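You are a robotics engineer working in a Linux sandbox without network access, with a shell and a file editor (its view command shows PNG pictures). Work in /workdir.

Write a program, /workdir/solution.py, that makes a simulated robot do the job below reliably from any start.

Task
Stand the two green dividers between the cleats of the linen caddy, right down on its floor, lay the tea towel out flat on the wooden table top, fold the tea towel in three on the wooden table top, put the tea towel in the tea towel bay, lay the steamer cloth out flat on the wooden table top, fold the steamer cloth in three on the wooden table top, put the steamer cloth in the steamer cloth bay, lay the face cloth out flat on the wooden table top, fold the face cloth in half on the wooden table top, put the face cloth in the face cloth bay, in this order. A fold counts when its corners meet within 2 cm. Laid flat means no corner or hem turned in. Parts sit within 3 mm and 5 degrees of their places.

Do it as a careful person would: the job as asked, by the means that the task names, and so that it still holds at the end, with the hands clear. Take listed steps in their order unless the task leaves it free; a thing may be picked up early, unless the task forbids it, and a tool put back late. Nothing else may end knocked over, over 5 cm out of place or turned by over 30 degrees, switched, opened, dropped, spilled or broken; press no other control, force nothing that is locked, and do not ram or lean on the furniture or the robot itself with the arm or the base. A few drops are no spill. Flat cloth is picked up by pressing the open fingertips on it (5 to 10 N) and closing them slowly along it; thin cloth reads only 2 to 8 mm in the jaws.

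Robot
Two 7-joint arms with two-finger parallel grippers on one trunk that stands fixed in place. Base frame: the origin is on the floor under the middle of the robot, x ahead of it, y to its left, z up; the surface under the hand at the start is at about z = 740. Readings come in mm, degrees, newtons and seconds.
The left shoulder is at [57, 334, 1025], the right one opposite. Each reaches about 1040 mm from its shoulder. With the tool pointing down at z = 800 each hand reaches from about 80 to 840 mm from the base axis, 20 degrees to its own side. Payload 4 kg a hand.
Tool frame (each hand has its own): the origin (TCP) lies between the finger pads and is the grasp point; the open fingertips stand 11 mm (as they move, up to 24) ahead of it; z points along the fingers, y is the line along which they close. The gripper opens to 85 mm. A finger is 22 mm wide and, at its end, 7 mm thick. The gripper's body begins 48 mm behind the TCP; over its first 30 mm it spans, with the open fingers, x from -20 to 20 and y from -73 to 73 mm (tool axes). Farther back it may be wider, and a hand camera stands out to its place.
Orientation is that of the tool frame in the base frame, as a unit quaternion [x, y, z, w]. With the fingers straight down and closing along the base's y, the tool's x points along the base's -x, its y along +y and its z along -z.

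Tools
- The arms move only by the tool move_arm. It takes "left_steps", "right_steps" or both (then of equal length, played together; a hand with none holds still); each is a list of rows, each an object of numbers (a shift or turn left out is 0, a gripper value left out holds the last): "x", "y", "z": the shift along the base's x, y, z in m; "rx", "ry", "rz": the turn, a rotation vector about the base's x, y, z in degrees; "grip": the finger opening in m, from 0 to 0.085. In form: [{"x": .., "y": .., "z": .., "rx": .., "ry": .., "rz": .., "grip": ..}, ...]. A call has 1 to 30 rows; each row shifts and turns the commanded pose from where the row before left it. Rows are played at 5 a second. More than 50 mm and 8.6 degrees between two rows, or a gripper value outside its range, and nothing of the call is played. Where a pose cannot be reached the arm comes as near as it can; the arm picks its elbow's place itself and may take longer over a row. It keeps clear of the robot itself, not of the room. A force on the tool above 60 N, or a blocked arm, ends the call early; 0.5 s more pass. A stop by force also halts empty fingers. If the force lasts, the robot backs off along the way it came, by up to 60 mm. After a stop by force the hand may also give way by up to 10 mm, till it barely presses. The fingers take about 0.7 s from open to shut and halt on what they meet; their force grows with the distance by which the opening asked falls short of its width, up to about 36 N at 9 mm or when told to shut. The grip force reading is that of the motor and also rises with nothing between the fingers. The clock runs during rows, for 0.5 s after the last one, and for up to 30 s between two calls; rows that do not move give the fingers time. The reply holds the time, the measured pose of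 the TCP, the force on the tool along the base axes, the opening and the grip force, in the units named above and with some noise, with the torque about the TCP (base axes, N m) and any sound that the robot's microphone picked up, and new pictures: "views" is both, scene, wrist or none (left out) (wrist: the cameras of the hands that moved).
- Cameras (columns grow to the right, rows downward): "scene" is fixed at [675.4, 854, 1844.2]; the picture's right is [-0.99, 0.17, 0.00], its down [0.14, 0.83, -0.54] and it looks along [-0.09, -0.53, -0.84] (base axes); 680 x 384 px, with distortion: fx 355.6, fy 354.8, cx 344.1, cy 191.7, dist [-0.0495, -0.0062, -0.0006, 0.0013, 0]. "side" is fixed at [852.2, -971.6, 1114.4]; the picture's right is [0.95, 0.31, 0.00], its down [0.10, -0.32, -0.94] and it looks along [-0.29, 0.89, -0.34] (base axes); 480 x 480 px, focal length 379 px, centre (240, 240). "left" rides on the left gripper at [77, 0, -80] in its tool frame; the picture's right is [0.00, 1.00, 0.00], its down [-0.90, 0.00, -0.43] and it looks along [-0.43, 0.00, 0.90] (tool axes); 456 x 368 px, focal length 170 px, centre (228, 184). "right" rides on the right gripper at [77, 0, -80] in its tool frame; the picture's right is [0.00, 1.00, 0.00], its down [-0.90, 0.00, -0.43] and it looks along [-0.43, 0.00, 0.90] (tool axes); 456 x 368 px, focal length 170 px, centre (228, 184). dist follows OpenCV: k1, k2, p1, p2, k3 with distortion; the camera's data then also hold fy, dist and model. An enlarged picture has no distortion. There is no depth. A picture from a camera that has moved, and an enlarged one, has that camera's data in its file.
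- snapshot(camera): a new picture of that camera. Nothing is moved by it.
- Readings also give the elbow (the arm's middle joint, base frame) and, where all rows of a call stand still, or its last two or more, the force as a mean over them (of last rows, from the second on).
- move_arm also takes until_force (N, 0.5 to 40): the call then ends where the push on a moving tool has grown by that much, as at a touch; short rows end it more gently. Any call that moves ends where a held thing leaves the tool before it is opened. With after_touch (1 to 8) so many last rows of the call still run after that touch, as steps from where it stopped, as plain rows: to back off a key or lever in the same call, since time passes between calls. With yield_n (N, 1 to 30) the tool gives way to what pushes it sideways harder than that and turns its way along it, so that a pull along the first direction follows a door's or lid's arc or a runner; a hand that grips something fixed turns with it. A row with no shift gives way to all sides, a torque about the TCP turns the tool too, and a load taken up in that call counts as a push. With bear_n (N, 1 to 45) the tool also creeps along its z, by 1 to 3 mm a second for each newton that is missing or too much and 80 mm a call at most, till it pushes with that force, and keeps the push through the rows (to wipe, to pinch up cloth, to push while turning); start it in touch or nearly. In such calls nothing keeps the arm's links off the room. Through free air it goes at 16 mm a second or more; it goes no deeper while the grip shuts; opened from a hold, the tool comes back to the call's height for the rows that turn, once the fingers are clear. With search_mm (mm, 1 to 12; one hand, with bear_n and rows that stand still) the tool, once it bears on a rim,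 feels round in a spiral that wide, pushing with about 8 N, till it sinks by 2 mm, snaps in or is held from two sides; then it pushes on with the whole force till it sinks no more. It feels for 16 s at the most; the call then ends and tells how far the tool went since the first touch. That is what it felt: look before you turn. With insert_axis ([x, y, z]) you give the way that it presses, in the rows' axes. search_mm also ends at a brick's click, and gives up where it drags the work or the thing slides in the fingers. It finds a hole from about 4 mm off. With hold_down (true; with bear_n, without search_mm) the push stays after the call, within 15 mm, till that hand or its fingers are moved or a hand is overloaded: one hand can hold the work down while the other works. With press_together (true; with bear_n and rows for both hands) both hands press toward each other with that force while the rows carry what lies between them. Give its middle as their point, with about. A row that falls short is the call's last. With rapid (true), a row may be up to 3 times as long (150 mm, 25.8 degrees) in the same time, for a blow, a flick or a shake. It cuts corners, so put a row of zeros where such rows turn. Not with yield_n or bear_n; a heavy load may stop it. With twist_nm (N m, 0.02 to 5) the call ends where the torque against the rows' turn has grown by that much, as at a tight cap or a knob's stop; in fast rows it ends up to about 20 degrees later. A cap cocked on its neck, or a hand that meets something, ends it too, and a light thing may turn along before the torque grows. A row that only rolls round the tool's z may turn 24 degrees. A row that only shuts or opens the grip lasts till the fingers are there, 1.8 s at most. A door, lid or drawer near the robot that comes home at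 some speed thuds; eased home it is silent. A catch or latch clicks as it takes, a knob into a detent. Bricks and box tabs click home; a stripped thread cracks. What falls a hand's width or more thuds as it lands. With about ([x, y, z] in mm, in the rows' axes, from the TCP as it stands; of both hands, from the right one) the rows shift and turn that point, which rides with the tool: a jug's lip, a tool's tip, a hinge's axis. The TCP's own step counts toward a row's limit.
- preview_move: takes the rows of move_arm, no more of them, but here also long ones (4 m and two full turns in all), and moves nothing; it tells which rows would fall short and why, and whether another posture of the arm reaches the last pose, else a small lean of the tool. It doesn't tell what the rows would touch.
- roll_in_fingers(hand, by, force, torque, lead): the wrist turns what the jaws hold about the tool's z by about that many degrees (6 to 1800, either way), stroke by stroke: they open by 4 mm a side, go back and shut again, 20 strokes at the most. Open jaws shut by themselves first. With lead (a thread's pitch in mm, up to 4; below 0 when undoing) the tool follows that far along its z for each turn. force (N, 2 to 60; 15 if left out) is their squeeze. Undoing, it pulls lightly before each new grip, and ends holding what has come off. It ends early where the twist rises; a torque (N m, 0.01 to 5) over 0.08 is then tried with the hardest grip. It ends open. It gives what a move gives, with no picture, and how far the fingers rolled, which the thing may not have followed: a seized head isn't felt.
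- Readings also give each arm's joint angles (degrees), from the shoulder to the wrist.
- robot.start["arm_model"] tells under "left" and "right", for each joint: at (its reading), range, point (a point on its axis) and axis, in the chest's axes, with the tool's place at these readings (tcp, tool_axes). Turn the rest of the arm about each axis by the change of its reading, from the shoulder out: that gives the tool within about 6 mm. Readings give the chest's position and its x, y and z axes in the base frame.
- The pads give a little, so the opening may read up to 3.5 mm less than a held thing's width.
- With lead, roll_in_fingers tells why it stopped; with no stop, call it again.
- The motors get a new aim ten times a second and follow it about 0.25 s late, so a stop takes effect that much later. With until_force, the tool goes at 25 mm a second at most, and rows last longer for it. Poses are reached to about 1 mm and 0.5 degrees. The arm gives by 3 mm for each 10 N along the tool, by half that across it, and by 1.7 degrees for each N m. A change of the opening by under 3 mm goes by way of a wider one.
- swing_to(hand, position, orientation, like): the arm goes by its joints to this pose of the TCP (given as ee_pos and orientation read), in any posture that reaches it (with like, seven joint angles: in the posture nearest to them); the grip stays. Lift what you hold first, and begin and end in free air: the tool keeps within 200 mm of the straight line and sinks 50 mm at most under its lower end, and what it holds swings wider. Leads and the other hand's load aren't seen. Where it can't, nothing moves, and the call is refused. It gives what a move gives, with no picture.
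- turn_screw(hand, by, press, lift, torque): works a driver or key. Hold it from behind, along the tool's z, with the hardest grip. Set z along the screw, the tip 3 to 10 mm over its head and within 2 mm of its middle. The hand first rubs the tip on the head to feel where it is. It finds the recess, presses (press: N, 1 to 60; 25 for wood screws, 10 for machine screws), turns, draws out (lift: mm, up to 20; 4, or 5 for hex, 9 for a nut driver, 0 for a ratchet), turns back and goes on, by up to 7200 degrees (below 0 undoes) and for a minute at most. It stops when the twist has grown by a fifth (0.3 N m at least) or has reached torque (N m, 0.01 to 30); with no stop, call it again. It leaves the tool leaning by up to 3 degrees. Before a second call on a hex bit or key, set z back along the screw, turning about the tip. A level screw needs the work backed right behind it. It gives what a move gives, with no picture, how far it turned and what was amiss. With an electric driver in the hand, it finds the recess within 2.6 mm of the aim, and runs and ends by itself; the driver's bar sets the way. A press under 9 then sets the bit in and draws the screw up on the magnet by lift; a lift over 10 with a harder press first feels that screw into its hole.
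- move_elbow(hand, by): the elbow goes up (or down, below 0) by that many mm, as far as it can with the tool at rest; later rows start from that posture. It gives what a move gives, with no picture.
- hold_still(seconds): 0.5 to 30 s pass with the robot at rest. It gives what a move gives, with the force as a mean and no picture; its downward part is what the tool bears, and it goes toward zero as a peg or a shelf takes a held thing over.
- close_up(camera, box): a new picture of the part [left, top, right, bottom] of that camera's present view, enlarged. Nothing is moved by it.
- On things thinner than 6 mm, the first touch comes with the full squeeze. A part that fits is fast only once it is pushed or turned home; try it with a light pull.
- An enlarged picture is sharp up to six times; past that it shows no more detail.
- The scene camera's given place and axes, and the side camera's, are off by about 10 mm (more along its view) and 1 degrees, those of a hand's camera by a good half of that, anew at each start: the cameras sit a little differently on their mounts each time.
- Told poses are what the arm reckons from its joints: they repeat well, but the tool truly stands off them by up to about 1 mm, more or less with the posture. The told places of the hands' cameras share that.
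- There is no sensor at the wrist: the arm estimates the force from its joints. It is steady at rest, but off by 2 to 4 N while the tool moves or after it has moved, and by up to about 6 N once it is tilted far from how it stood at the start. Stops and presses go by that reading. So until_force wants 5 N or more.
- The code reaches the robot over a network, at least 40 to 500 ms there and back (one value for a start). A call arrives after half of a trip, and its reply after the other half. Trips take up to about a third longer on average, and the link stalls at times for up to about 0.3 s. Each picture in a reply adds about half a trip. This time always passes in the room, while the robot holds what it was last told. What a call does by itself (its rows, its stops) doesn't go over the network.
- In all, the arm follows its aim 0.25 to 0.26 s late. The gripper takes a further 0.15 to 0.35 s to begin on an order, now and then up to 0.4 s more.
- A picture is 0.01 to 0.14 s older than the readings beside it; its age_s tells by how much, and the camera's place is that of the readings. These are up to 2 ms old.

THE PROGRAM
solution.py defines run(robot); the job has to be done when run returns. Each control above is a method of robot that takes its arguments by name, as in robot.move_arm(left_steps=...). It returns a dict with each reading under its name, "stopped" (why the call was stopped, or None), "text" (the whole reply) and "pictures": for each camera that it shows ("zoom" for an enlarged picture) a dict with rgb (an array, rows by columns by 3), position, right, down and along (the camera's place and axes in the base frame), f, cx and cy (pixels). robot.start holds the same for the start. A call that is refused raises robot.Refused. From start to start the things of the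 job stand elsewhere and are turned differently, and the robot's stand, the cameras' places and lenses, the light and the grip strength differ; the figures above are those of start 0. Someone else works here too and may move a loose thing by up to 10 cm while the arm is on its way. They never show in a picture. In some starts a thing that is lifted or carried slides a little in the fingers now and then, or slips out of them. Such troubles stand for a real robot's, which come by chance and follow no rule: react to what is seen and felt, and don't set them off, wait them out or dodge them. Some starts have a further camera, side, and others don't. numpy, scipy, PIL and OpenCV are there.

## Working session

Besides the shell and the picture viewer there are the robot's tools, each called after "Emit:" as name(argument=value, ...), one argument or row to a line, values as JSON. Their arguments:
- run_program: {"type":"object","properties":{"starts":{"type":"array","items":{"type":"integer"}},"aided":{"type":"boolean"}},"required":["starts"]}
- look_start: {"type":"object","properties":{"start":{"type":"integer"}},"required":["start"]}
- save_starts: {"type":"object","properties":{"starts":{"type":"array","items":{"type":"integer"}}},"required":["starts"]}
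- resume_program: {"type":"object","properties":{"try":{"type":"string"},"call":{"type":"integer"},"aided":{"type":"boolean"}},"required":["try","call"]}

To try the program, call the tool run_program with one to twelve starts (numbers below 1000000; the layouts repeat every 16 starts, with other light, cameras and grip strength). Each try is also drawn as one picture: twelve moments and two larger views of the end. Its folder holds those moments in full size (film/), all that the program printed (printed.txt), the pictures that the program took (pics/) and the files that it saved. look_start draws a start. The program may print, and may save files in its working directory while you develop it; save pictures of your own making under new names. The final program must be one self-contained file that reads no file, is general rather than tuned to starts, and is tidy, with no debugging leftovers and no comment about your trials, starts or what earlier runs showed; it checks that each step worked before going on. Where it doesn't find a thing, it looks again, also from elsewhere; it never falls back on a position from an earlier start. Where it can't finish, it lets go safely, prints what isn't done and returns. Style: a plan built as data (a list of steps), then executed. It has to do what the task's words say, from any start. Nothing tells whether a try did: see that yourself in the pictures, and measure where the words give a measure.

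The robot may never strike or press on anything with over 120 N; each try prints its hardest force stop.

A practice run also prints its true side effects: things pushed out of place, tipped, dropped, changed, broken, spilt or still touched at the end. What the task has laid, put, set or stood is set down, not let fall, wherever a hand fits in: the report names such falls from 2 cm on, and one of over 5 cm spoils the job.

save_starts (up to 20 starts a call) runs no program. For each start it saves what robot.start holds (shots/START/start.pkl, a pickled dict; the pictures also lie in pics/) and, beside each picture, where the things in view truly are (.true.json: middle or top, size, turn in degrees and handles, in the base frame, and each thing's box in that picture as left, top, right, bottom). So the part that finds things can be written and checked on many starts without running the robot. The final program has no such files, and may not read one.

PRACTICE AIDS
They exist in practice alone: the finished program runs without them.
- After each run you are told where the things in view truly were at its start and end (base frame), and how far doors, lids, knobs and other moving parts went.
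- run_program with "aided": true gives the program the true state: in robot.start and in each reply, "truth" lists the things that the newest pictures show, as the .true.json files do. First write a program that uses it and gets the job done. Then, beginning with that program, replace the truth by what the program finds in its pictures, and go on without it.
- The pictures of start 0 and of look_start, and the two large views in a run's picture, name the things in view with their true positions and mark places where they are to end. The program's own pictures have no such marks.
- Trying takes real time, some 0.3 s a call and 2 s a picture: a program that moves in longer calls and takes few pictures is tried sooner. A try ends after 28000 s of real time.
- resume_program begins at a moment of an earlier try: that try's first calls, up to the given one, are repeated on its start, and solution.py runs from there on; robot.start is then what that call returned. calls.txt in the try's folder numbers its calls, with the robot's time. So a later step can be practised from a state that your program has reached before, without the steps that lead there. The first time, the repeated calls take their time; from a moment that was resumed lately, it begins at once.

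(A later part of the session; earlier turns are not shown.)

```bash
cd /workdir; wc -l dev/p[0-9]_*.py; cat dev/p0_head.py dev/p1_arms.py
```

```text
   58 dev/p0_head.py
  189 dev/p1_arms.py
  179 dev/p2_view.py
  205 dev/p3_bench.py
  256 dev/p4_dividers.py
  145 dev/p5_shape.py
  197 dev/p6_grip.py
  396 dev/p7_cloth.py
   38 dev/p8_plan.py
 1663 total
"""Fit the dividers into the linen caddy, then flatten, fold and stow three cloths."""
import itertools
import math
from collections import Counter, namedtuple
from functools import cached_property

import cv2
import numpy as np
from scipy.ndimage import gaussian_filter1d, minimum_filter1d
from scipy.optimize import least_squares
from scipy.spatial.transform import Rotation

HANDS = ("left", "right")
UP = np.array([0.0, 0.0, 1.0])


class Trouble(Exception):
    """A step did not work out as planned."""


class Undone(Trouble):
    """A cloth is no longer flat or folded, so its steps start over."""


def unit(v):
    v = np.asarray(v, float)
    return v / max(np.linalg.norm(v), 1e-9)


def length(v):
    return float(np.linalg.norm(v))


def across(v):
    """The plane vector v turned a quarter to the left."""
    return np.array([-v[1], v[0]])


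def at(xy, z):
    return np.array([xy[0], xy[1], z], float)


def heading(v):
    return math.degrees(math.atan2(v[1], v[0]))


def bearing(degrees):
    return np.array([math.cos(math.radians(degrees)), math.sin(math.radians(degrees))])


def turned(v, degrees):
    cos, sin = bearing(degrees)
    return cos * v + sin * across(v)


def wrap(degrees, period=360.0):
    return (degrees + period / 2) % period - period / 2


# ---------------------------------------------------------------- arms

Pose = namedtuple("Pose", "pos rot grip", defaults=(None, None, None))

WRIST_TO_TCP = 309.5
UPPER_ARM, FOREARM, ARM_RADIUS = 421.0, 314.5, 60.0
TIP = 24.0
HAND_BALLS = np.array([(0, 20, -2, 20), (0, -20, -2, 20), (0, 34, -55, 32), (0, -34, -55, 32), (0, 0, -120, 50), (82, 0, -85, 30),
                       (60, 0, -185, 36), (-55, 0, -125, 30), (0, 0, -200, 50), (0, 0, -255, 50)], float)


def tool(yaw=0.0, pitch=0.0, roll=0.0):
    """Fingers down, camera on the side that yaw points to; pitch swings the fingertips to that side, roll to the left."""
    return Rotation.from_euler("ZYX", [yaw, -pitch, 180.0 + roll], degrees=True)


def yaw_of(pose):
    return heading(pose.rot.apply([0, -1, 0])) - 90


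def tips_of(pose):
    return pose.pos + TIP * pose.rot.apply(UP)


def raised(pose, height, grip=None):
    return Pose(pose.pos + height * UP, pose.rot, grip)


def pivoted(pose, point, axis, degrees):
    """The pose turned about an axis through a point."""
    turn = Rotation.from_rotvec(degrees * np.asarray(axis), degrees=True)
    return Pose(point + turn.apply(pose.pos - point), turn * pose.rot, pose.grip)


def shifted(pose, shift):
    return pose._replace(pos=pose.pos + shift)


def between(start, end, share):
    turn = (end.rot * start.rot.inv()).as_rotvec()
    return Pose(start.pos + share * (end.pos - start.pos), Rotation.from_rotvec(share * turn) * start.rot)


def balls(pose):
    """Centres of the balls that enclose a hand."""
    return pose.pos + pose.rot.apply(HAND_BALLS[:, :3])


class Arms:
    """Moves both arms through absolute poses and knows what they can reach."""

    def __init__(self, robot):
        self.robot = robot
        self.state = dict(robot.start)
        self.model = robot.start["arm_model"]
        self.chest = np.array(robot.start["chest position"], float)
        self.shoulder = {h: self.chest + self.model[h]["point"][1] for h in HANDS}
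        self.aim = {h: self.measured(h) for h in HANDS}
        self.grip = {h: self.opening(h) for h in HANDS}

    def measured(self, hand):
        return Pose(np.array(self.state[hand + "_ee_pos"], float), Rotation.from_quat(self.state[hand + "_orientation"]))

    def opening(self, hand):
        return self.state[hand + "_opening"]

    def holds(self, hand):
        return self.grip[hand] == 0 and self.opening(hand) > 0.5

    def force(self, hand):
        return np.array(self.state[hand + "_force"], float)

    def azimuth(self, hand, place):
        return heading(place[:2] - self.shoulder[hand][:2])

    def limb(self, hand, pose):
        """The places of the elbow, held up, and of the wrist."""
        span = pose.pos - WRIST_TO_TCP * pose.rot.apply(UP) - self.shoulder[hand]
        along = (UPPER_ARM ** 2 - FOREARM ** 2 + span @ span) / (2 * length(span))
        upward = unit(UP - unit(span)[2] * unit(span))
        elbow = along * unit(span) + math.sqrt(max(UPPER_ARM ** 2 - along ** 2, 0)) * upward
        return self.shoulder[hand] + elbow, self.shoulder[hand] + span

    def slack(self, hand, pose):
        """Room left before the pose is out of reach with the elbow up, in mm or degrees; below 0 if it is."""
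        (camera_side, _, fingers), (elbow, wrist) = pose.rot.as_matrix().T, self.limb(hand, pose)
        reach = length(wrist - self.shoulder[hand])
        sideways = at(across(bearing(self.azimuth(hand, wrist))), 0)
        wrist_bend = math.degrees(math.acos(np.clip(unit(wrist - elbow) @ fingers, -1, 1)))
        twist = math.degrees(math.atan2(camera_side @ sideways, camera_side @ np.cross(fingers, sideways)))
        return min(715 - reach, reach - 265, 108 - wrist_bend, 155 - abs(twist))

    def gap(self, poses):
        """The room between the two arms with their hands in these poses."""
        bodies = []
        for hand, pose in poses.items():
            elbow, wrist = self.limb(hand, pose)
            links = np.r_[np.linspace(wrist, elbow, 6), np.linspace(elbow, self.shoulder[hand], 7)[1:4]]
            bodies.append((np.r_[balls(pose), links], np.r_[HAND_BALLS[:, 3], np.full(len(links), ARM_RADIUS)]))
        (one, radii), (other, other_radii) = bodies
        return float((np.linalg.norm(one[:, None] - other, axis=-1) - radii[:, None] - other_radii).min())

    def path_gap(self, paths):
        """The least room between the arms while both hands run through their poses in step."""
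        legs = zip(*map(itertools.pairwise, paths.values()))
        return min(self.gap({hand: between(*ends, share) for hand, ends in zip(paths, leg)}) for leg in legs for share in (1 / 3, 2 / 3, 1))

    def forward(self, hand, joints):
        """Tool pose and Jacobian for joint angles in degrees."""
        model = self.model[hand]
        rot, shift, axes, points = np.eye(3), np.zeros(3), [], []
        for axis, point, turn in zip(np.array(model["axis"]), np.array(model["point"]), np.radians(joints - model["at"])):
            axes.append(rot @ axis)
            points.append(rot @ point + shift)
            step = Rotation.from_rotvec(unit(axis) * turn).as_matrix()
            rot, shift = rot @ step, shift + rot @ (point - step @ point)
        tcp = rot @ model["tcp"] + shift
        jacobian = np.vstack([np.cross(axes, tcp - points).T / 300, np.transpose(axes)])
        return Pose(tcp + self.chest, Rotation.from_matrix(rot @ np.transpose(model["tool_axes"]))), jacobian

    def posture(self, hand, pose):
        """Joint angles that reach the pose with the elbow straight up."""
        joints = np.array([-heading(pose.pos - self.shoulder[hand]), 25, 0, 85, 0, 60, 0], float)
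        if self.model[hand]["axis"][0][2] > 0:
            joints[0] *= -1
        free = [0, 1, 3, 4, 5, 6]
        for _ in range(60):
            now, jacobian = self.forward(hand, joints)
            error = np.r_[(pose.pos - now.pos) / 300, (pose.rot * now.rot.inv()).as_rotvec()]
            if length(error) < 1e-3:
                break
            j = jacobian[:, free]
            joints[free] += np.clip(np.degrees(j.T @ np.linalg.solve(j @ j.T + 0.003 * np.eye(6), error)), -15, 15)
        return wrap(joints)

    def swing(self, hand, pose):
        """Go to the pose by the joints, ending with the elbow up."""
        self.state.update(self.robot.swing_to(hand=hand, position=pose.pos.tolist(), orientation=pose.rot.as_quat().tolist(),
                                              like=self.posture(hand, pose).tolist()))
        self.aim[hand] = self.measured(hand)

    def rows(self, paths, speed, rapid):
        """Rows that take the hands through their waypoints in step; leaves aim at the ends."""
        shift_limit, turn_limit = (149.0, 25.0) if rapid else (49.5, 8.4)
        rows = {h: [] for h in paths}
        for leg in itertools.zip_longest(*paths.values(), fillvalue=Pose()):
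            changes = {}
            for hand, goal in zip(paths, leg):
                start = self.aim[hand]
                end = Pose(start.pos if goal.pos is None else goal.pos, start.rot if goal.rot is None else goal.rot)
                changes[hand] = (end.pos - start.pos, (end.rot * start.rot.inv()).as_rotvec(degrees=True), goal.grip)
                self.aim[hand] = end
            count = max(1, *(math.ceil(max(length(shift) / min(speed / 5, shift_limit), length(turn) / turn_limit) - 1e-6)
                             for shift, turn, _ in changes.values()))
            for hand, (shift, turn, grip) in changes.items():
                row = dict(zip(("x", "y", "z", "rx", "ry", "rz"), (np.r_[shift / 1000, turn] / count).tolist()))
                if grip is not None:
                    row["grip"], self.grip[hand] = grip / 1000, grip
                rows[hand] += [row] * count
        return rows

    def move(self, paths, speed=250.0, **options):
        """Follow a pose or a list of poses with each hand named; tells whether they all arrived."""
        paths = {h: [p] if isinstance(p, Pose) else list(p) for h, p in paths.items()}
        rapid = speed > 250
        if rapid:
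            options["rapid"] = True
        rows = self.rows(paths, speed, rapid)
        for first in range(0, max(map(len, rows.values())), 30):
            reply = self.robot.move_arm(**{h + "_steps": r[first:first + 30] for h, r in rows.items()}, **options)
            self.state.update(reply)
            if reply["stopped"] or "out of reach" in reply["text"]:
                break
        astray = any(length(self.measured(hand).pos - self.aim[hand].pos) > 20 for hand in paths) and "bear_n" not in options
        self.aim.update({hand: self.measured(hand) for hand in paths})
        return not (reply["stopped"] or "out of reach" in reply["text"] or astray)

    def go(self, paths, speed=250.0):
        """A move that has to arrive."""
        if not self.move(paths, speed):
            raise Trouble("the arm did not get there: %s" % (self.state["stopped"] or "out of reach"))

    def settle(self, hand, pose):
        """Close in on a pose as exactly as the arm allows."""
        for _ in range(3):
            self.go({hand: [pose, Pose()]}, 100)
            if length(self.aim[hand].pos - pose.pos) < 0.7:
                break
```

```bash
cd /workdir; cat dev/p6_grip.py dev/p8_plan.py
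```

```text
# ---------------------------------------------------------------- holding cloth

Hold = namedtuple("Hold", "xy inward floor", defaults=(0.0,))
Bite = namedtuple("Bite", "opening tilt swivel crosswise force", defaults=(False, 9.0))
Station = namedtuple("Station", "xy z turn span", defaults=(0.0, None))


class Touch(namedtuple("Touch", "pose drift")):
    """Shut fingertips on the table; the hand moves by drift for each millimetre that they open."""

    def opened(self, opening):
        """The pose in which the lower fingertip touches the table at this opening; the fingers swing on links."""
        slope = abs(self.pose.rot.apply([0, 1, 0])[2])
        reach = math.sqrt(57 ** 2 - (opening / 2 - 6) ** 2) - 56.7
        return Pose(self.pose.pos + at(self.drift * opening, (opening / 2 + 7) * slope + reach), self.pose.rot, float(opening))


class Finger:
    """One hand's part in a grip. The outer fingertip comes down on the hold and gathers the cloth toward the inner one."""

    def __init__(self, bench, hand, hold, yaw, bite, middle):
        self.bench, self.hand, self.hold, self.yaw, self.bite = bench, hand, hold, yaw, bite
        way = bearing(yaw if bite.crosswise else yaw + 90)
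        self.inward = way * np.sign(way @ hold.inward)
        self.place = hold.xy + bite.opening * self.inward
        self.offset = self.place - middle
        touches = (Touch(pivoted(pose, tips_of(pose), at(across(self.inward), 0), -bite.tilt), -0.5 * self.inward)
                   for pose in bench.stances(hand, at(self.place, bench.z + hold.floor), yaw, level=True))
        self.touch = next((touch for touch in touches if bench.arms.slack(hand, touch.opened(bite.opening)) > 0), None)

    def fits(self, shape):
        """Whether both fingertips come down on the table, clear of the caddy and of other cloths."""
        if self.touch is None or self.hold.floor > 0:
            return self.touch is not None
        places = self.place + (np.outer((-0.5, 0, 0.5), bearing(self.yaw + 90)) + self.touch.drift) * (self.bite.opening + 4)
        other = (shape.plan.sample(np.isin(shape.plan.classes, (BLUE, PINK, GREY)), places[None])[0] > 0.5) & (shape.depth(places) < -5)
        return not other.any() and all(self.bench.on_table(xy, 24) for xy in places)

    def carrying(self, station):
        offset = self.offset if station.span is None else unit(self.offset) * station.span / 2
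        place = (self.hand, at(station.xy + turned(offset, station.turn), self.bench.z + station.z), self.yaw + station.turn)
        return station.z < 10 and self.bench.stance(*place, level=True) or self.bench.stance(*place)

    def strain(self, poses, route):
        """A cost for leaning and twisting the hand; None if the wrist cannot follow the route."""
        if any(pose is None for pose in poses):
            return None
        turns = [0, 0, 0] + [station.turn for station in route]
        twists = [self.yaw + turn - self.bench.arms.azimuth(self.hand, pose.pos) for turn, pose in zip(turns, poses)]
        leans = [math.degrees(math.acos(min(-pose.rot.apply(UP)[2], 1))) for pose in (poses[2], poses[-1])]
        slope = abs(poses[-1].rot.apply([0, 1, 0])[2])
        return None if np.abs(twists).max() > 150 else 1.5 * leans[0] + 0.6 * leans[1] + 300 * slope + 0.1 * np.abs(twists).max()


def finger_options(bench, shape, hand, hold, bite, middle, route):
    """The ways in which a hand can take a hold and follow a route, as (cost, finger, poses)."""
    options = []
    for swivel, side in itertools.product({0, bite.swivel / 2, -bite.swivel / 2, bite.swivel, -bite.swivel}, (0, 180) if bite.crosswise else (90, -90)):
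        azimuth = bench.arms.azimuth(hand, hold.xy)
        finger = Finger(bench, hand, hold, azimuth + wrap(heading(hold.inward) + swivel + side - azimuth), bite, middle)
        if finger.fits(shape) and abs(finger.yaw + route[-1].turn - bench.arms.azimuth(hand, route[-1].xy)) < 170:
            wide = finger.touch.opened(bite.opening)
            poses = [raised(wide, 60), wide, finger.touch.opened(0), *map(finger.carrying, route)]
            strain = finger.strain(poses, route)
            if strain is not None:
                options.append((strain + 0.8 * abs(swivel), finger, poses))
    return options


def middle_of(holds, bite):
    """The point between the hands once they have shut on these holds."""
    return np.mean([hold.xy + bite.opening * hold.inward for hold in holds], 0)


def choose_grip(bench, shape, holds, bite, routes=None):
    """The easiest way to take these holds and follow one of the (cost, stations) routes; None if there is none."""
    middle = middle_of(holds, bite)
    routes = routes or [(0, [Station(middle, 50)])]
    best, best_cost = None, math.inf
    for (route_cost, route), hands in itertools.product(routes, itertools.permutations(HANDS, len(holds))):
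        leftward = (holds[0].xy - holds[-1].xy) * (1 if hands[0] == "left" else -1)
        crossed = any(turned(unit(leftward), turn)[1] < -0.25 for turn in [0] + [station.turn for station in route])
        if crossed or route_cost > best_cost:
            continue
        resting = {hand: [bench.rest(hand)] * (len(route) + 3) for hand in HANDS}
        for choice in itertools.product(*(finger_options(bench, shape, hand, hold, bite, middle, route) for hand, hold in zip(hands, holds))):
            costs, fingers, paths = zip(*choice)
            if route_cost + sum(costs) < best_cost and bench.arms.path_gap(resting | dict(zip(hands, paths))) > 8:
                best, best_cost = Grip(bench, fingers, route, route_cost + sum(costs)), route_cost + sum(costs)
    return best


class Grip:
    """One or two hands that pinch a cloth and take it along a route."""

    def __init__(self, bench, fingers, route, cost):
        self.bench, self.arms, self.route, self.cost = bench, bench.arms, route, cost
        self.fingers = {finger.hand: finger for finger in fingers}
        self.touches = {finger.hand: finger.touch for finger in fingers}
        self.bite = fingers[0].bite

    def hover(self, opening):
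        goals = {hand: self.bench.within_reach(hand, raised(touch.opened(opening), 60, opening)) for hand, touch in self.touches.items()}
        self.bench.travel({hand: self.bench.rest(hand) for hand in HANDS} | goals)

    def stroke(self, openings, height, force, drag=(0.0, 0.0)):
        """Press the fingertips on the cloth, slide them through these openings, then drag the cloth by so much."""
        arms = self.arms
        arms.move({hand: raised(touch.opened(openings[0]), height) for hand, touch in self.touches.items()}, 120)
        for _ in range(4):
            arms.move({hand: [Pose()] * 5 for hand in self.touches}, bear_n=force)
            if min(arms.force(hand)[2] for hand in self.touches) > 0.6 * force:
                break
        paths = {hand: [Pose(arms.aim[hand].pos + touch.opened(opening).pos - touch.opened(openings[0]).pos + (k / 50, 0, 0), None, opening)
                        for k, opening in enumerate(openings[1:], 1)] for hand, touch in self.touches.items()}
        arms.move({hand: path + [shifted(path[-1], at(drag, 0))] for hand, path in paths.items()}, 50, bear_n=force)

    def take(self, cloth, shape, rise, least=0.0):
        """Pinch the cloth, unless it has been moved; lets go again if a hand comes up empty or holds less than the least."""
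        self.hover(self.bite.opening)
        if length(shape.centre - self.bench.doubted) > 4 and any(has_moved(self.bench, cloth, shape, hand, rise) for hand in self.fingers):
            self.bench.doubted = shape.centre
            raise Trouble("the %s has been moved" % cloth.name)
        self.stroke([*np.arange(self.bite.opening, 3.9, -5.0), 0.0, 0.0], 2 + 1.5 * cloth.thickness, self.bite.force)
        for _ in range(2):
            slack = [hand for hand in self.fingers if self.arms.holds(hand) and self.arms.state[hand + "_finger_force"] < 20]
            if slack:
                self.arms.move({hand: [Pose(grip=max(self.arms.opening(hand) + 1.5, 3.5)), Pose(grip=0.0)] for hand in slack})
        self.arms.move({hand: raised(self.arms.aim[hand], 12) for hand in self.fingers}, 60)
        missed = [finger.hold.xy for hand, finger in self.fingers.items() if not self.arms.holds(hand) or self.arms.opening(hand) < least]
        self.bench.misses = self.bench.misses + missed if missed else []
        if missed:
            self.unpinch(cloth)
            raise Trouble("the fingers missed the %s" % cloth.name)

    def span(self):
        return length(np.subtract(*(tips_of(self.arms.measured(hand)) for hand in self.fingers)))

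    def paths(self, stations):
        paths = {hand: [f.carrying(station) for station in stations] for hand, f in self.fingers.items()}
        return None if any(pose is None for path in paths.values() for pose in path) else paths

    def carry(self, stations, speed):
        """Go through the stations; if that fails or a hand loses its hold, put the cloth down on the table."""
        paths = self.paths(stations)
        if not (paths and self.arms.move(paths, speed) and all(map(self.arms.holds, self.fingers))):
            self.put_down()
            raise Undone("the cloth could not be carried: %s" % (self.arms.state["stopped"] or "it slipped or was out of reach"))

    def stretch(self, station, most):
        """Draw the hands apart till the cloth is taut between them; gives the span that leaves it so."""
        paths = self.paths([station._replace(span=most)])
        if paths and most > self.span() and not self.arms.move(paths, 16, until_force=6):
            return self.span() - 5
        return self.span()

    def put_down(self):
        """Lower whatever is held to the middle of the table, the hands staying as they are to each other."""
        tips = np.mean([tips_of(self.arms.aim[hand]) for hand in self.fingers], 0)
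        goal = work_area(self.bench).centre - (60, 0)
        for height in (max(tips[2], self.bench.z + 150), self.bench.z + 12):
            paths = {}
            for hand in self.fingers:
                now = self.arms.aim[hand]
                others = np.mean([tips_of(self.arms.aim[h]) for h in self.fingers], 0)
                place = at(goal + (tips_of(now) - others)[:2], height)
                paths[hand] = self.bench.stance(hand, place, yaw_of(now)) or Pose(place - TIP * now.rot.apply(UP), now.rot)
            self.arms.move(paths, 200)
        self.let_go()

    def unpinch(self, cloth, turn=0.0, drag=(0.0, 0.0)):
        """Undo the pinch where the hands are now, turned by so much: the fingers open on the table and draw the crease flat."""
        for hand, finger in self.fingers.items():
            now = self.arms.aim[hand]
            self.touches[hand] = Touch(raised(now, self.bench.z + finger.hold.floor - tips_of(now)[2]), -0.5 * turned(finger.inward, turn))
        self.stroke(np.arange(0, self.bite.opening + 12, 6.0), 2 + cloth.thickness, 6, drag)
        self.arms.move({hand: self.bench.within_reach(hand, raised(self.arms.aim[hand], 70)) for hand in self.fingers})

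    def let_go(self, way=(0.0, 0.0)):
        """Open the fingers, easing the pinched edge over along this way, and lift the hands clear."""
        now = {hand: self.arms.aim[hand] for hand in self.fingers}
        self.arms.move({hand: [Pose(grip=22.0), shifted(pose, at(way, 1)), shifted(pose, at(way, 70))] for hand, pose in now.items()}, 120)

    def smooth_down(self, way):
        """Open the fingers a little, ease the pinched edge over along this way, press it flat and lift the hands clear."""
        now = {hand: self.arms.aim[hand] for hand in self.fingers}
        self.arms.move({hand: [Pose(grip=2 * self.arms.opening(hand) + 8), Pose(), Pose(), shifted(pose, at(way, 3))] for hand, pose in now.items()}, 60)
        self.arms.move({hand: [Pose()] * 8 for hand in now}, bear_n=6)
        self.arms.move({hand: shifted(pose, at(way, 70)) for hand, pose in now.items()}, 120)


def work_area(bench):
    """The stretch of table beside the caddy that both hands reach."""
    near, right = max(bench.low[0] + 36, 335.0), bench.caddy.corners()[:, 1].max() + 60
    return Box(np.array([near + 210, right + 135]), 0.0, (420.0, 270.0))


# ---------------------------------------------------------------- the plan

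Step = namedtuple("Step", "words action subject tries")

PLAN = [
    Step("find the table and the caddy", Bench.survey, (), 3),
    Step("stand a divider between the far cleats", seat_divider, ("far",), 8),
    Step("stand a divider between the near cleats", seat_divider, ("near",), 8),
    Step("lay the tea towel out flat", lay_flat, (TEA_TOWEL,), 14),
    Step("fold the tea towel in three", fold, (TEA_TOWEL,), 6),
    Step("put the tea towel in its bay", stow, (TEA_TOWEL,), 6),
    Step("lay the steamer cloth out flat", lay_flat, (STEAMER_CLOTH,), 14),
    Step("fold the steamer cloth in three", fold, (STEAMER_CLOTH,), 6),
    Step("put the steamer cloth in its bay", stow, (STEAMER_CLOTH,), 6),
    Step("lay the face cloth out flat", lay_flat, (FACE_CLOTH,), 14),
    Step("fold the face cloth in half", fold, (FACE_CLOTH,), 6),
    Step("put the face cloth in its bay", stow, (FACE_CLOTH,), 6),
]


def run(robot):
    bench, failures, index = Bench(robot), Counter(), 0
    while index < len(PLAN) and failures[index] < PLAN[index].tries:
        step = PLAN[index]
        try:
            step.action(bench, *step.subject)
            index += 1
        except (Trouble, robot.Refused) as trouble:
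            print("%s: %s" % (step.words, trouble))
            failures[index] += 1
            bench.free_hands()
            if isinstance(trouble, Undone):
                index = [other.subject for other in PLAN].index(step.subject)
    bench.free_hands()
    for step in PLAN[index:]:
        print("not done:", step.words)
```

```bash
cd /workdir; cat dev/p7_cloth.py
```

```text
# ---------------------------------------------------------------- laying out, folding and stowing

Lay = namedtuple("Lay", "centre held corners by_hem")
Fold = namedtuple("Fold", "leading two_plies")
Fault = namedtuple("Fault", "depth xy inward corner")
AHEAD = np.array([1.0, 0.0])
STRAIGHT = 8.0
CORNER_DEPTH, SWEEP, OVERSHOOT = 15.0, 3.0, 5.0
ARC = ((0.08, 0.2), (0.25, 0.38), (0.5, 0.45), (0.75, 0.38), (0.92, 0.2), (1, 0))


def descent(end, way, hang, turn, floor=0.0, drag=30.0):
    """Stations that let a cloth hanging this long down while drawing it out along a way, the fingers stopping at end."""
    return [Station(end - way * (hang + drag) * back, floor + z, turn)
            for back, z in ((1, hang + 14), (0.9, hang - 10), (0.65, 0.66 * hang), (0.15, 0.13 * hang + 4), (0, 8))]


def ascent(middle, top):
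    """Stations that lift a cloth from where it was pinched and bring it to the top station."""
    return [Station(middle, min(90, 0.5 * top.z)),
            Station(middle + 0.15 * (top.xy - middle), 0.8 * top.z, top.turn / 3),
            Station(middle + 0.6 * (top.xy - middle), top.z, top.turn * 2 / 3), top]


def hang_routes(middle, body, lays):
    """Routes that lift a cloth whose body lies this way from the fingers and lay it by one of the (cost, end, way, hang) lays."""
    routes = []
    for cost, end, way, hang in lays:
        shortest = wrap(heading(-way) - heading(body))
        for turn in (shortest, shortest - math.copysign(360, shortest)):
            if abs(turn) < 215:
                down = descent(end, way, hang, turn, drag=45.0)[:-1] + [Station(end, 24, turn), Station(end - SWEEP * way, 8, turn)]
                routes.append((cost + 0.1 * abs(turn), ascent(middle, down[0]) + down))
    return routes


def misses_at(bench, tip):
    return sum(length(xy - tip.xy) < 60 for xy in bench.misses)


def cornerness(bench, cloth, shape):
    """For each tip of the outline, how likely it is a corner that the fingers can get, and what the last lay made of it."""
    lay = bench.last_lay.get(cloth)
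    likely = np.array([0.65 * math.exp(-((tip.angle - 88) / 17) ** 2) for tip in shape.tips])
    places, roles = np.array([tip.xy for tip in shape.tips]), [None] * len(likely)
    if lay and length(shape.centre - lay.centre) < 130:
        distances = np.linalg.norm(places[:, None] - lay.held, axis=-1)
        if distances.min(0).max() < 50:
            trailing = distances.sum(1).argmax()
            likely[trailing] = 0.7 + likely[trailing] / 2
            for k, corner in zip(distances.argmin(0), lay.corners):
                likely[k] = max(likely[k], 0.9 * corner)
            roles = ["held" if distance < 50 else "trailed" if not lay.by_hem and length(xy - places[trailing]) < 45 else None
                     for xy, distance in zip(places, distances.min(1))]
    return likely * [0.6 ** max(misses_at(bench, tip) - 1, 0) for tip in shape.tips], roles


def corner_holds(bench, cloth, tips):
    """The holds and the bite that raise a ridge across these tips; deeper ones where the fingers have come up empty."""
    misses = min(max(misses_at(bench, tip) for tip in tips), 3)
    holds = [Hold(tip.xy + tip.inward * (CORNER_DEPTH + 3 * misses), tip.inward) for tip in tips]
    return holds, Bite(cloth.bite * (1 + misses / 6), 0.0, 24)


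def inset(cloth):
    """How far from its corner a cloth is held."""
    return CORNER_DEPTH + cloth.bite


def diagonal(cloth):
    """How far the cloth hangs below fingers that hold one corner."""
    return math.hypot(cloth.length, cloth.width) - inset(cloth)


def hem_candidates(shape, cloth, likely, roles):
    """Pairs of tips that may be the ends of one hem, as (score, first, second), the best first."""
    pairs = []
    for (i, a), (j, b) in itertools.permutations(enumerate(shape.tips), 2):
        chord, run = length(b.xy - a.xy), (b.index - a.index) % len(shape.outline)
        if 125 < chord < cloth.length + 10 and run < 1.7 * chord and max(likely[i], likely[j]) > 0.55:
            bulge = np.abs((shape.stretch_of(a.index, a.index + run) - a.xy) @ across(unit(b.xy - a.xy))).max()
            straight = math.exp(-(bulge / (0.12 * chord)) ** 2)
            whole = max(weight * math.exp(-((chord - side + 6) / 16) ** 2) for side, weight in ((cloth.width, 1), (cloth.length, 0.5)))
            reach = min(chord / cloth.width, 1) - 0.5 * (chord > cloth.width + 10)
            futile = bool(roles[i]) == bool(roles[j]) if "trailed" in roles else roles[i] == roles[j] == "held"
            pairs.append((likely[i] + likely[j] + 0.5 * straight + 0.5 * whole * (0.4 + 0.6 * straight) + 0.7 * reach - 0.8 * futile, i, j))
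    return sorted(pairs, reverse=True)


def lay_down(bench, cloth, grip, stations, hang, corners, by_hem):
    """Draw the hanging cloth out along the stations, undo the pinch, and note where the held tips are."""
    grip.carry(stations, 200)
    end, way = stations[-1], unit(stations[-1].xy - stations[0].xy)
    held = np.array([tips_of(bench.arms.aim[hand])[:2] - inset(cloth) * turned(f.inward, end.turn) + (SWEEP + 8) * way for hand, f in grip.fingers.items()])
    grip.unpinch(cloth, end.turn, (SWEEP + 8) * way)
    bench.last_lay[cloth] = Lay(end.xy - way * (hang / 2 - 20), held, corners, by_hem)
    bench.places[cloth] = bench.last_lay[cloth].centre


def lane(bench, cloth):
    """The lay that draws a cloth out along the work area by one tip."""
    return 0, work_area(bench).point((diagonal(cloth) / 2 + 6, 0)), AHEAD, diagonal(cloth)


def hem_lays(bench, cloth, margin):
    """The lays that draw a cloth out along the work area, held this far from a hem."""
    area, hang = work_area(bench), cloth.length - margin
    near = area.point((-0.15 * area.size[0] - 0.35 * cloth.length, 0))
    return [(0, near + (margin + 14) * AHEAD, -AHEAD, hang), (10, near + hang * AHEAD, AHEAD, hang)]


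def hang_by_tip(bench, cloth, shape, lays=None, shunned=None):
    """Lift the cloth by its likeliest corner, far from the shunned places, and draw it out; its lowest point, a corner, trails."""
    likely, roles = cornerness(bench, cloth, shape)
    best = (-math.inf, None, 0.0)
    for k in np.argsort(-likely):
        tip = shape.tips[k]
        score = 150 * likely[k] + 0.2 * length(tip.xy - shape.centre) - 90 * (roles[k] == "held")
        score += 2 * min([130] + [length(tip.xy - xy) for xy in shunned or ()])
        if score > best[0]:
            (hold,), bite = corner_holds(bench, cloth, [tip])
            routes = [(cost + abs(skew) / 2, route) for skew in (0, 40, -40)
                      for cost, route in hang_routes(middle_of([hold], bite), turned(hold.inward, skew), lays or [lane(bench, cloth)])]
            grip = choose_grip(bench, shape, [hold], bite, routes)
            if grip and score - grip.cost > best[0]:
                best = (score - grip.cost, grip, likely[k])
    _, grip, corner = best
    if grip is None:
        raise Trouble("no tip of the %s is in reach" % cloth.name)
    grip.take(cloth, shape, 45)
    grip.carry(grip.route[:4], 250)
    lay_down(bench, cloth, grip, grip.route[4:], diagonal(cloth), [corner > 0.7], False)
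    return True


def hang_by_side(bench, cloth, shape):
    """Lift the cloth by a tip that the last lay left at its side, so that its weight pulls the old creases open."""
    roles = cornerness(bench, cloth, shape)[1]
    return hang_by_tip(bench, cloth, shape, shunned=[tip.xy for tip, role in zip(shape.tips, roles) if role])


def hang_by_hem(bench, cloth, shape):
    """Lift the cloth by two tips of one hem, draw that taut and lay the cloth out; False if no such hem is in reach."""
    likely, roles = cornerness(bench, cloth, shape)
    margin = 0.7 * inset(cloth)
    best = (-math.inf, None, ())
    for score, i, j in hem_candidates(shape, cloth, likely, roles)[:6]:
        if score > max(best[0], 1.9):
            holds, bite = corner_holds(bench, cloth, [shape.tips[i], shape.tips[j]])
            routes = hang_routes(middle_of(holds, bite), across(unit(holds[1].xy - holds[0].xy)), hem_lays(bench, cloth, margin))
            grip = choose_grip(bench, shape, holds, bite, routes)
            if grip and score - grip.cost / 300 > best[0]:
                best = (score - grip.cost / 300, grip, (i, j))
    _, grip, pair = best
    if grip is None:
        return False
    grip.take(cloth, shape, 35)
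    grip.carry(grip.route[:4], 250)
    most = cloth.length - 2 * margin + 25
    span = grip.stretch(grip.route[3], most)
    aside = np.array([0.0, max(span + 2 * margin + 10 - work_area(bench).size[1], 0) / 2])
    down = [station._replace(xy=station.xy + aside, span=span) for station in grip.route[4:]]
    whole = min(abs(span + 2 * margin - side) for side in (cloth.width, cloth.length)) < 22
    corners = [whole or likely[k] > 0.7 for k in pair]
    lay_down(bench, cloth, grip, down if grip.paths(down) else grip.route[4:], cloth.length - margin, corners, span < most - 10)
    return True


def turned_in(shape):
    """Where the outline falls short of its frame, the deepest place first."""
    faults = []
    for k, corner in enumerate(shape.frame):
        way, back = (unit(shape.frame[(k + step) % 4] - corner) for step in (1, -1))
        inward = unit(way + back)
        faults.append(Fault(((shape.outline - corner) @ inward).min(), corner, inward, True))
        side = corner + np.outer(np.arange(35, shape.sides[k] - 35, 5), way)
        if len(side):
            depths = -shape.depth(side)
            faults.append(Fault(depths.max(), side[depths.argmax()], across(way), False))
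    return sorted(faults, key=lambda fault: -fault.depth)


def is_spread(shape, cloth, leeway):
    return np.abs(shape.size_errors(cloth.length, cloth.width)).max() < leeway and shape.area > (1 - leeway / 200) * cloth.length * cloth.width


def is_flat(shape, cloth):
    return is_spread(shape, cloth, 12) and turned_in(shape)[0].depth < STRAIGHT


def stroke_out(bench, cloth, shape, fault):
    """Pin the cloth with one finger and stroke what is turned up outward with the other."""
    grip = choose_grip(bench, shape, [Hold(fault.xy - 6 * fault.inward, fault.inward)], Bite(min(2 * fault.depth + 26, 84.0), -1.5, 20))
    if grip:
        grip.hover(0.0)
        grip.stroke(np.linspace(0, grip.bite.opening, round(grip.bite.opening / 6)), 1 + cloth.thickness, 6)
        bench.arms.go({hand: bench.within_reach(hand, raised(bench.arms.aim[hand], 60)) for hand in grip.fingers})
    return bool(grip)


def pinch_out(bench, cloth, shape, fault):
    """Pinch a ridge into a curled corner, which straightens it, and draw that flat again."""
    hold, bite = Hold(fault.xy + 9 * fault.inward, fault.inward), Bite(38.0, 0.0, 12, crosswise=True, force=7.0)
    grip = fault.corner and fault.depth < 18 and choose_grip(bench, shape, [hold], bite)
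    if grip:
        grip.take(cloth, shape, 15)
        grip.unpinch(cloth)
    return bool(grip)


def mend(bench, cloth, shape, tried, leeway):
    """Work on the worst fault of a cloth that is spread out, in a way not yet tried there in vain; False if there is none."""
    fault = turned_in(shape)[0]
    if is_spread(shape, cloth, leeway) and STRAIGHT <= fault.depth < 36 and len(tried) < 6:
        for remedy in (pinch_out, stroke_out):
            if not any(used is remedy and length(fault.xy - old.xy) < 45 and fault.depth > old.depth - 3 for used, old in tried):
                tried.append((remedy, fault))
                if remedy(bench, cloth, shape, fault):
                    return True
    return False


def turn_over(bench, cloth, shape):
    """Lay a spread cloth on its other face, so that what is tucked under comes up; the hem it is held by stays turned for now."""
    fault, bite, grips = turned_in(shape)[0], Bite(cloth.bite, 0.0, 0), []
    strip = CORNER_DEPTH + bite.opening / 2
    for k in np.flatnonzero(shape.sides < cloth.width + 30):
        a, b = np.roll(shape.frame, -k, 0)[:2]
        along = unit(b - a)
        if (fault.xy - a) @ across(along) > 60:
            holds = [Hold(corner + side * 18 * along + CORNER_DEPTH * across(along), across(along)) for corner, side in ((a, 1), (b, -1))]
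            lays = [(cost, end + strip * way, way, hang) for cost, end, way, hang in hem_lays(bench, cloth, inset(cloth))]
            grips.append(choose_grip(bench, shape, holds, bite, hang_routes(middle_of(holds, bite), -across(along), lays)))
    grip = min(filter(None, grips), key=lambda grip: grip.cost, default=None)
    if grip is None:
        return False
    grip.take(cloth, shape, 15)
    grip.carry(grip.route, 200)
    way, held = unit(grip.route[-1].xy - grip.route[4].xy), np.array([tips_of(bench.arms.aim[hand])[:2] for hand in HANDS])
    bench.places[cloth] = grip.route[-1].xy - way * (cloth.length - strip) / 2
    bench.last_lay[cloth] = Lay(bench.places[cloth], held, [False, False], True)
    grip.let_go(4 * way)
    return True


def next_moves(cloth, shape, history):
    """The ways to go on with a cloth that is not flat, the most promising first; history holds the last (move, shape before it)."""
    moves, areas = [move for move, _ in history], [before.area for _, before in history] + [shape.area]
    depth = turned_in(shape)[0].depth if is_spread(shape, cloth, 20) else 0
    relaid = moves[-1:] == [hang_by_hem] and is_spread(history[-1][1], cloth, 20)
    if turn_over not in moves[-2:] and (STRAIGHT if relaid else 16) <= depth < (99 if relaid else 36):
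        return turn_over, hang_by_hem, hang_by_tip
    patience = 2 if moves[-2:] == [hang_by_tip] * 2 else 3
    stalled = len(moves) > patience and max(areas[-patience:]) < 1.03 * max(areas[1:-patience])
    return (hang_by_side,) if stalled else (hang_by_hem, hang_by_tip)


def take_out(bench, cloth):
    """Lift a cloth that lies badly in its bay back onto the table."""
    shape, bay = cloth_in_bay(bench, cloth), bay_of(bench, cloth)
    if shape is None:
        return
    spots = bay.point([(aside * (cloth.bay_width / 2 - 35), along) for aside in (-1, 0, 1) for along in range(-90, 91, 10)])
    spot, way = spots[np.argmax(shape.depth(spots))], across(bearing(bay.angle))
    hold = Hold(spot - 22 * way, way, CADDY_FLOOR)
    down = descent(*lane(bench, cloth)[1:], 0.0)
    grip = choose_grip(bench, shape, [hold], Bite(44.0, 0.0, 0), [(0, [Station(spot, down[0].z)] + down)])
    if grip is None:
        raise Trouble("the %s is out of reach in the caddy" % cloth.name)
    bench.doubted = shape.centre
    grip.take(cloth, shape, 20)
    grip.carry(grip.route, 200)
    grip.let_go()


def make_room(bench, cloth):
    """Have this cloth on the table, and move the others out of the work area, each to the freest lane."""
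    area = work_area(bench)
    for _ in range(5):
        plan = overview(bench, bench.caddy.point((40, 560)), 500)
        shapes = {c: shape for c in CLOTHS[CLOTHS.index(cloth):] if (shape := cloth_on_table(bench, plan, c))}
        bench.places.update({c: shape.centre for c, shape in shapes.items()})
        in_the_way = [c for c in shapes if c is not cloth and area.holds(plan.places(shapes[c].mask), 20).sum() * plan.cell ** 2 > 800]
        if not in_the_way:
            return None if cloth in shapes else take_out(bench, cloth)
        other, lays = in_the_way[0], []
        taken = sum(shape.mask for c, shape in shapes.items() if c is not other)
        for y in np.arange(bench.high[1] - 110, area.centre[1] + 270, -30):
            end = np.array([bench.low[0] + 70 + diagonal(other), y])
            track = end - np.array([(0, 0), (0.7, 0.36), (1, 0), (0.7, -0.36)]) * diagonal(other)
            lays.append(((taken * plan.inside(track)).sum() * plan.cell ** 2 / 100, end, AHEAD, diagonal(other)))
        hang_by_tip(bench, other, find_cloth(bench, other), sorted(lays, key=lambda lay: lay[0])[:2])
    raise Trouble("there is no room on the table")


def lay_flat(bench, cloth):
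    """Hang and draw out the cloth, by one tip or by a hem, and mend it, till it lies flat where it can be folded."""
    make_room(bench, cloth)
    tried, history = [], bench.history.setdefault(cloth, [])
    for _ in range(24):
        shape = find_cloth(bench, cloth)
        if is_flat(shape, cloth) and folding_grip(bench, cloth, shape):
            history.clear()
            return
        if not mend(bench, cloth, shape, tried, 50 if history and history[-1][0] is turn_over else 20):
            move = next(move for move in next_moves(cloth, shape, history) if move(bench, cloth, shape))
            if move in (turn_over, hang_by_side):
                history.clear()
            history.append((move, shape))
            tried.clear()
    raise Trouble("the %s would not lie flat" % cloth.name)


def folding_grip(bench, cloth, shape):
    """The easiest grip that folds a flat cloth so that it can then be stowed, with the way it draws; None if there is none."""
    bite, grips = Bite(36.0 + 2 * cloth.thickness, 0.0, 0), []
    for k in range(4):
        a, b, c, d = np.roll(shape.frame, -k, 0)
        way, run = unit(c + d - a - b), length(c + d - a - b) / 2
        if run > cloth.length - 30:
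            aside, ridge, width = 14 * unit(b - a), bite.opening / 2, run / cloth.layers + 6
            holds = [Hold(start + (end - start) / cloth.layers + side * aside - (ridge + 3) * way, way) for start, end, side in ((a, d, 1), (b, c, -1))]
            middle = middle_of(holds, bite)
            if cloth.layers == 3:
                travel = (c + d) / 2 + (OVERSHOOT - ridge) * way - middle
                route = [Station(middle + share * travel, 8 + rise * length(travel)) for share, rise in ARC]
                edge = d - width * way, c - width * way
            else:
                end = middle + way * (run / 2 - 2 * ridge + 15)
                route = [Station(middle - ridge * way, run / 4)] + descent(end, way, run / 2 - ridge, 0.0, cloth.thickness, 45.0)
                edge = c + (15 - ridge) * way, d + (15 - ridge) * way
            grip = choose_grip(bench, shape, holds, bite, [(0, route)])
            later = grip and stowing_grip(bench, cloth, shape, *edge, width)
            if later:
                grips.append((grip.cost + later.cost, k, grip, way))
    return min(grips)[2:] if grips else None


def fold(bench, cloth):
    """Pinch a crease across the cloth and draw it over: from a third to the far hem, or from the middle till both halves trail."""
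    shape = find_cloth(bench, cloth)
    choice = is_flat(shape, cloth) and folding_grip(bench, cloth, shape)
    if not choice:
        raise Undone("the %s no longer lies flat within reach" % cloth.name)
    grip, way = choice
    grip.take(cloth, shape, 8)
    bench.folds[cloth] = Fold(-way if cloth.layers == 3 else way, min(map(bench.arms.opening, HANDS)))
    grip.carry(grip.route, 120)
    grip.let_go(0.43 * grip.bite.opening * way)
    bench.places[cloth] = grip.route[-1].xy - way * cloth.length / cloth.layers / 2
    if not is_folded(find_cloth(bench, cloth), cloth):
        raise Undone("the corners of the %s do not meet" % cloth.name)


def is_folded(shape, cloth):
    width = cloth.length / cloth.layers
    errors = shape.size_errors(cloth.width, width)
    return -25 < errors.min() and errors.max() < 20 and shape.area < (cloth.width + 12) * (width + 20)


def stowing_grip(bench, cloth, shape, a, b, width):
    """The grip that takes a folded cloth by its edge from a to b and draws it over a wall into its bay, so that all layers trail."""
    along, bay = unit(b - a), bay_of(bench, cloth)
    holds = [Hold(corner + side * 25 * along - 8 * across(along), across(along)) for corner, side in ((a, 1), (b, -1))]
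    bite = Bite(48.0, 8.0, 0, force=7.0)
    middle, hang, routes = middle_of(holds, bite), width - 32, []
    top = CADDY_FLOOR + DIVIDER_HEIGHT
    for side in (-1, 1):
        way = side * bearing(bay.angle)
        turn, wall = wrap(heading(-way) - heading(across(along))), bay.centre - way * cloth.bay_width / 2
        up = [Station(middle + across(along) * hang * share, z, turn * turning)
              for share, z, turning in ((0.15, 0.6 * hang, 0), (0.45, top + hang + 30, 0), (0.45, top + hang + 30, 0.5))]
        down = [Station(wall + way * run, z, turn) for run, z in ((-26, top + hang + 30), (-26, top + hang - 20), (0.45 * hang, top + 0.5 * hang),
                                                                  (0.9 * hang, CADDY_FLOOR + 0.35 * hang), ((cloth.bay_width - width) / 2 + hang, CADDY_FLOOR + 9))]
        routes.append((0.3 * abs(turn), up + down))
    return choose_grip(bench, shape, holds, bite, routes)


def stow(bench, cloth):
    """Pinch all layers at the edge where the top one would else fall open, carry the cloth hanging and lay it into its bay."""
    bench.search_caddy(SEATED_DIVIDERS)
    shape = find_cloth(bench, cloth)
    edge = np.argmax((shape.frame + np.roll(shape.frame, -1, 0)) @ bench.folds[cloth].leading)
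    grip = is_folded(shape, cloth) and stowing_grip(bench, cloth, shape, *np.roll(shape.frame, -edge, 0)[:2], shape.sides.min())
    if not grip:
        raise Undone("the %s no longer lies folded within reach" % cloth.name)
    top_layer_only = min(bench.folds[cloth].two_plies, 2.4) + 0.6
    grip.take(cloth, shape, 22, top_layer_only if len(bench.misses) < 3 else 0.0)
    grip.carry(grip.route[:4], 150)
    grip.carry(grip.route[4:], 80)
    grip.smooth_down(16 * unit(grip.route[-1].xy - grip.route[-2].xy))
    shape = cloth_in_bay(bench, cloth)
    if not (shape and is_folded(shape, cloth) and bay_of(bench, cloth).holds(shape.outline, 6).all()):
        raise Undone("the %s does not lie folded in its bay" % cloth.name)
```

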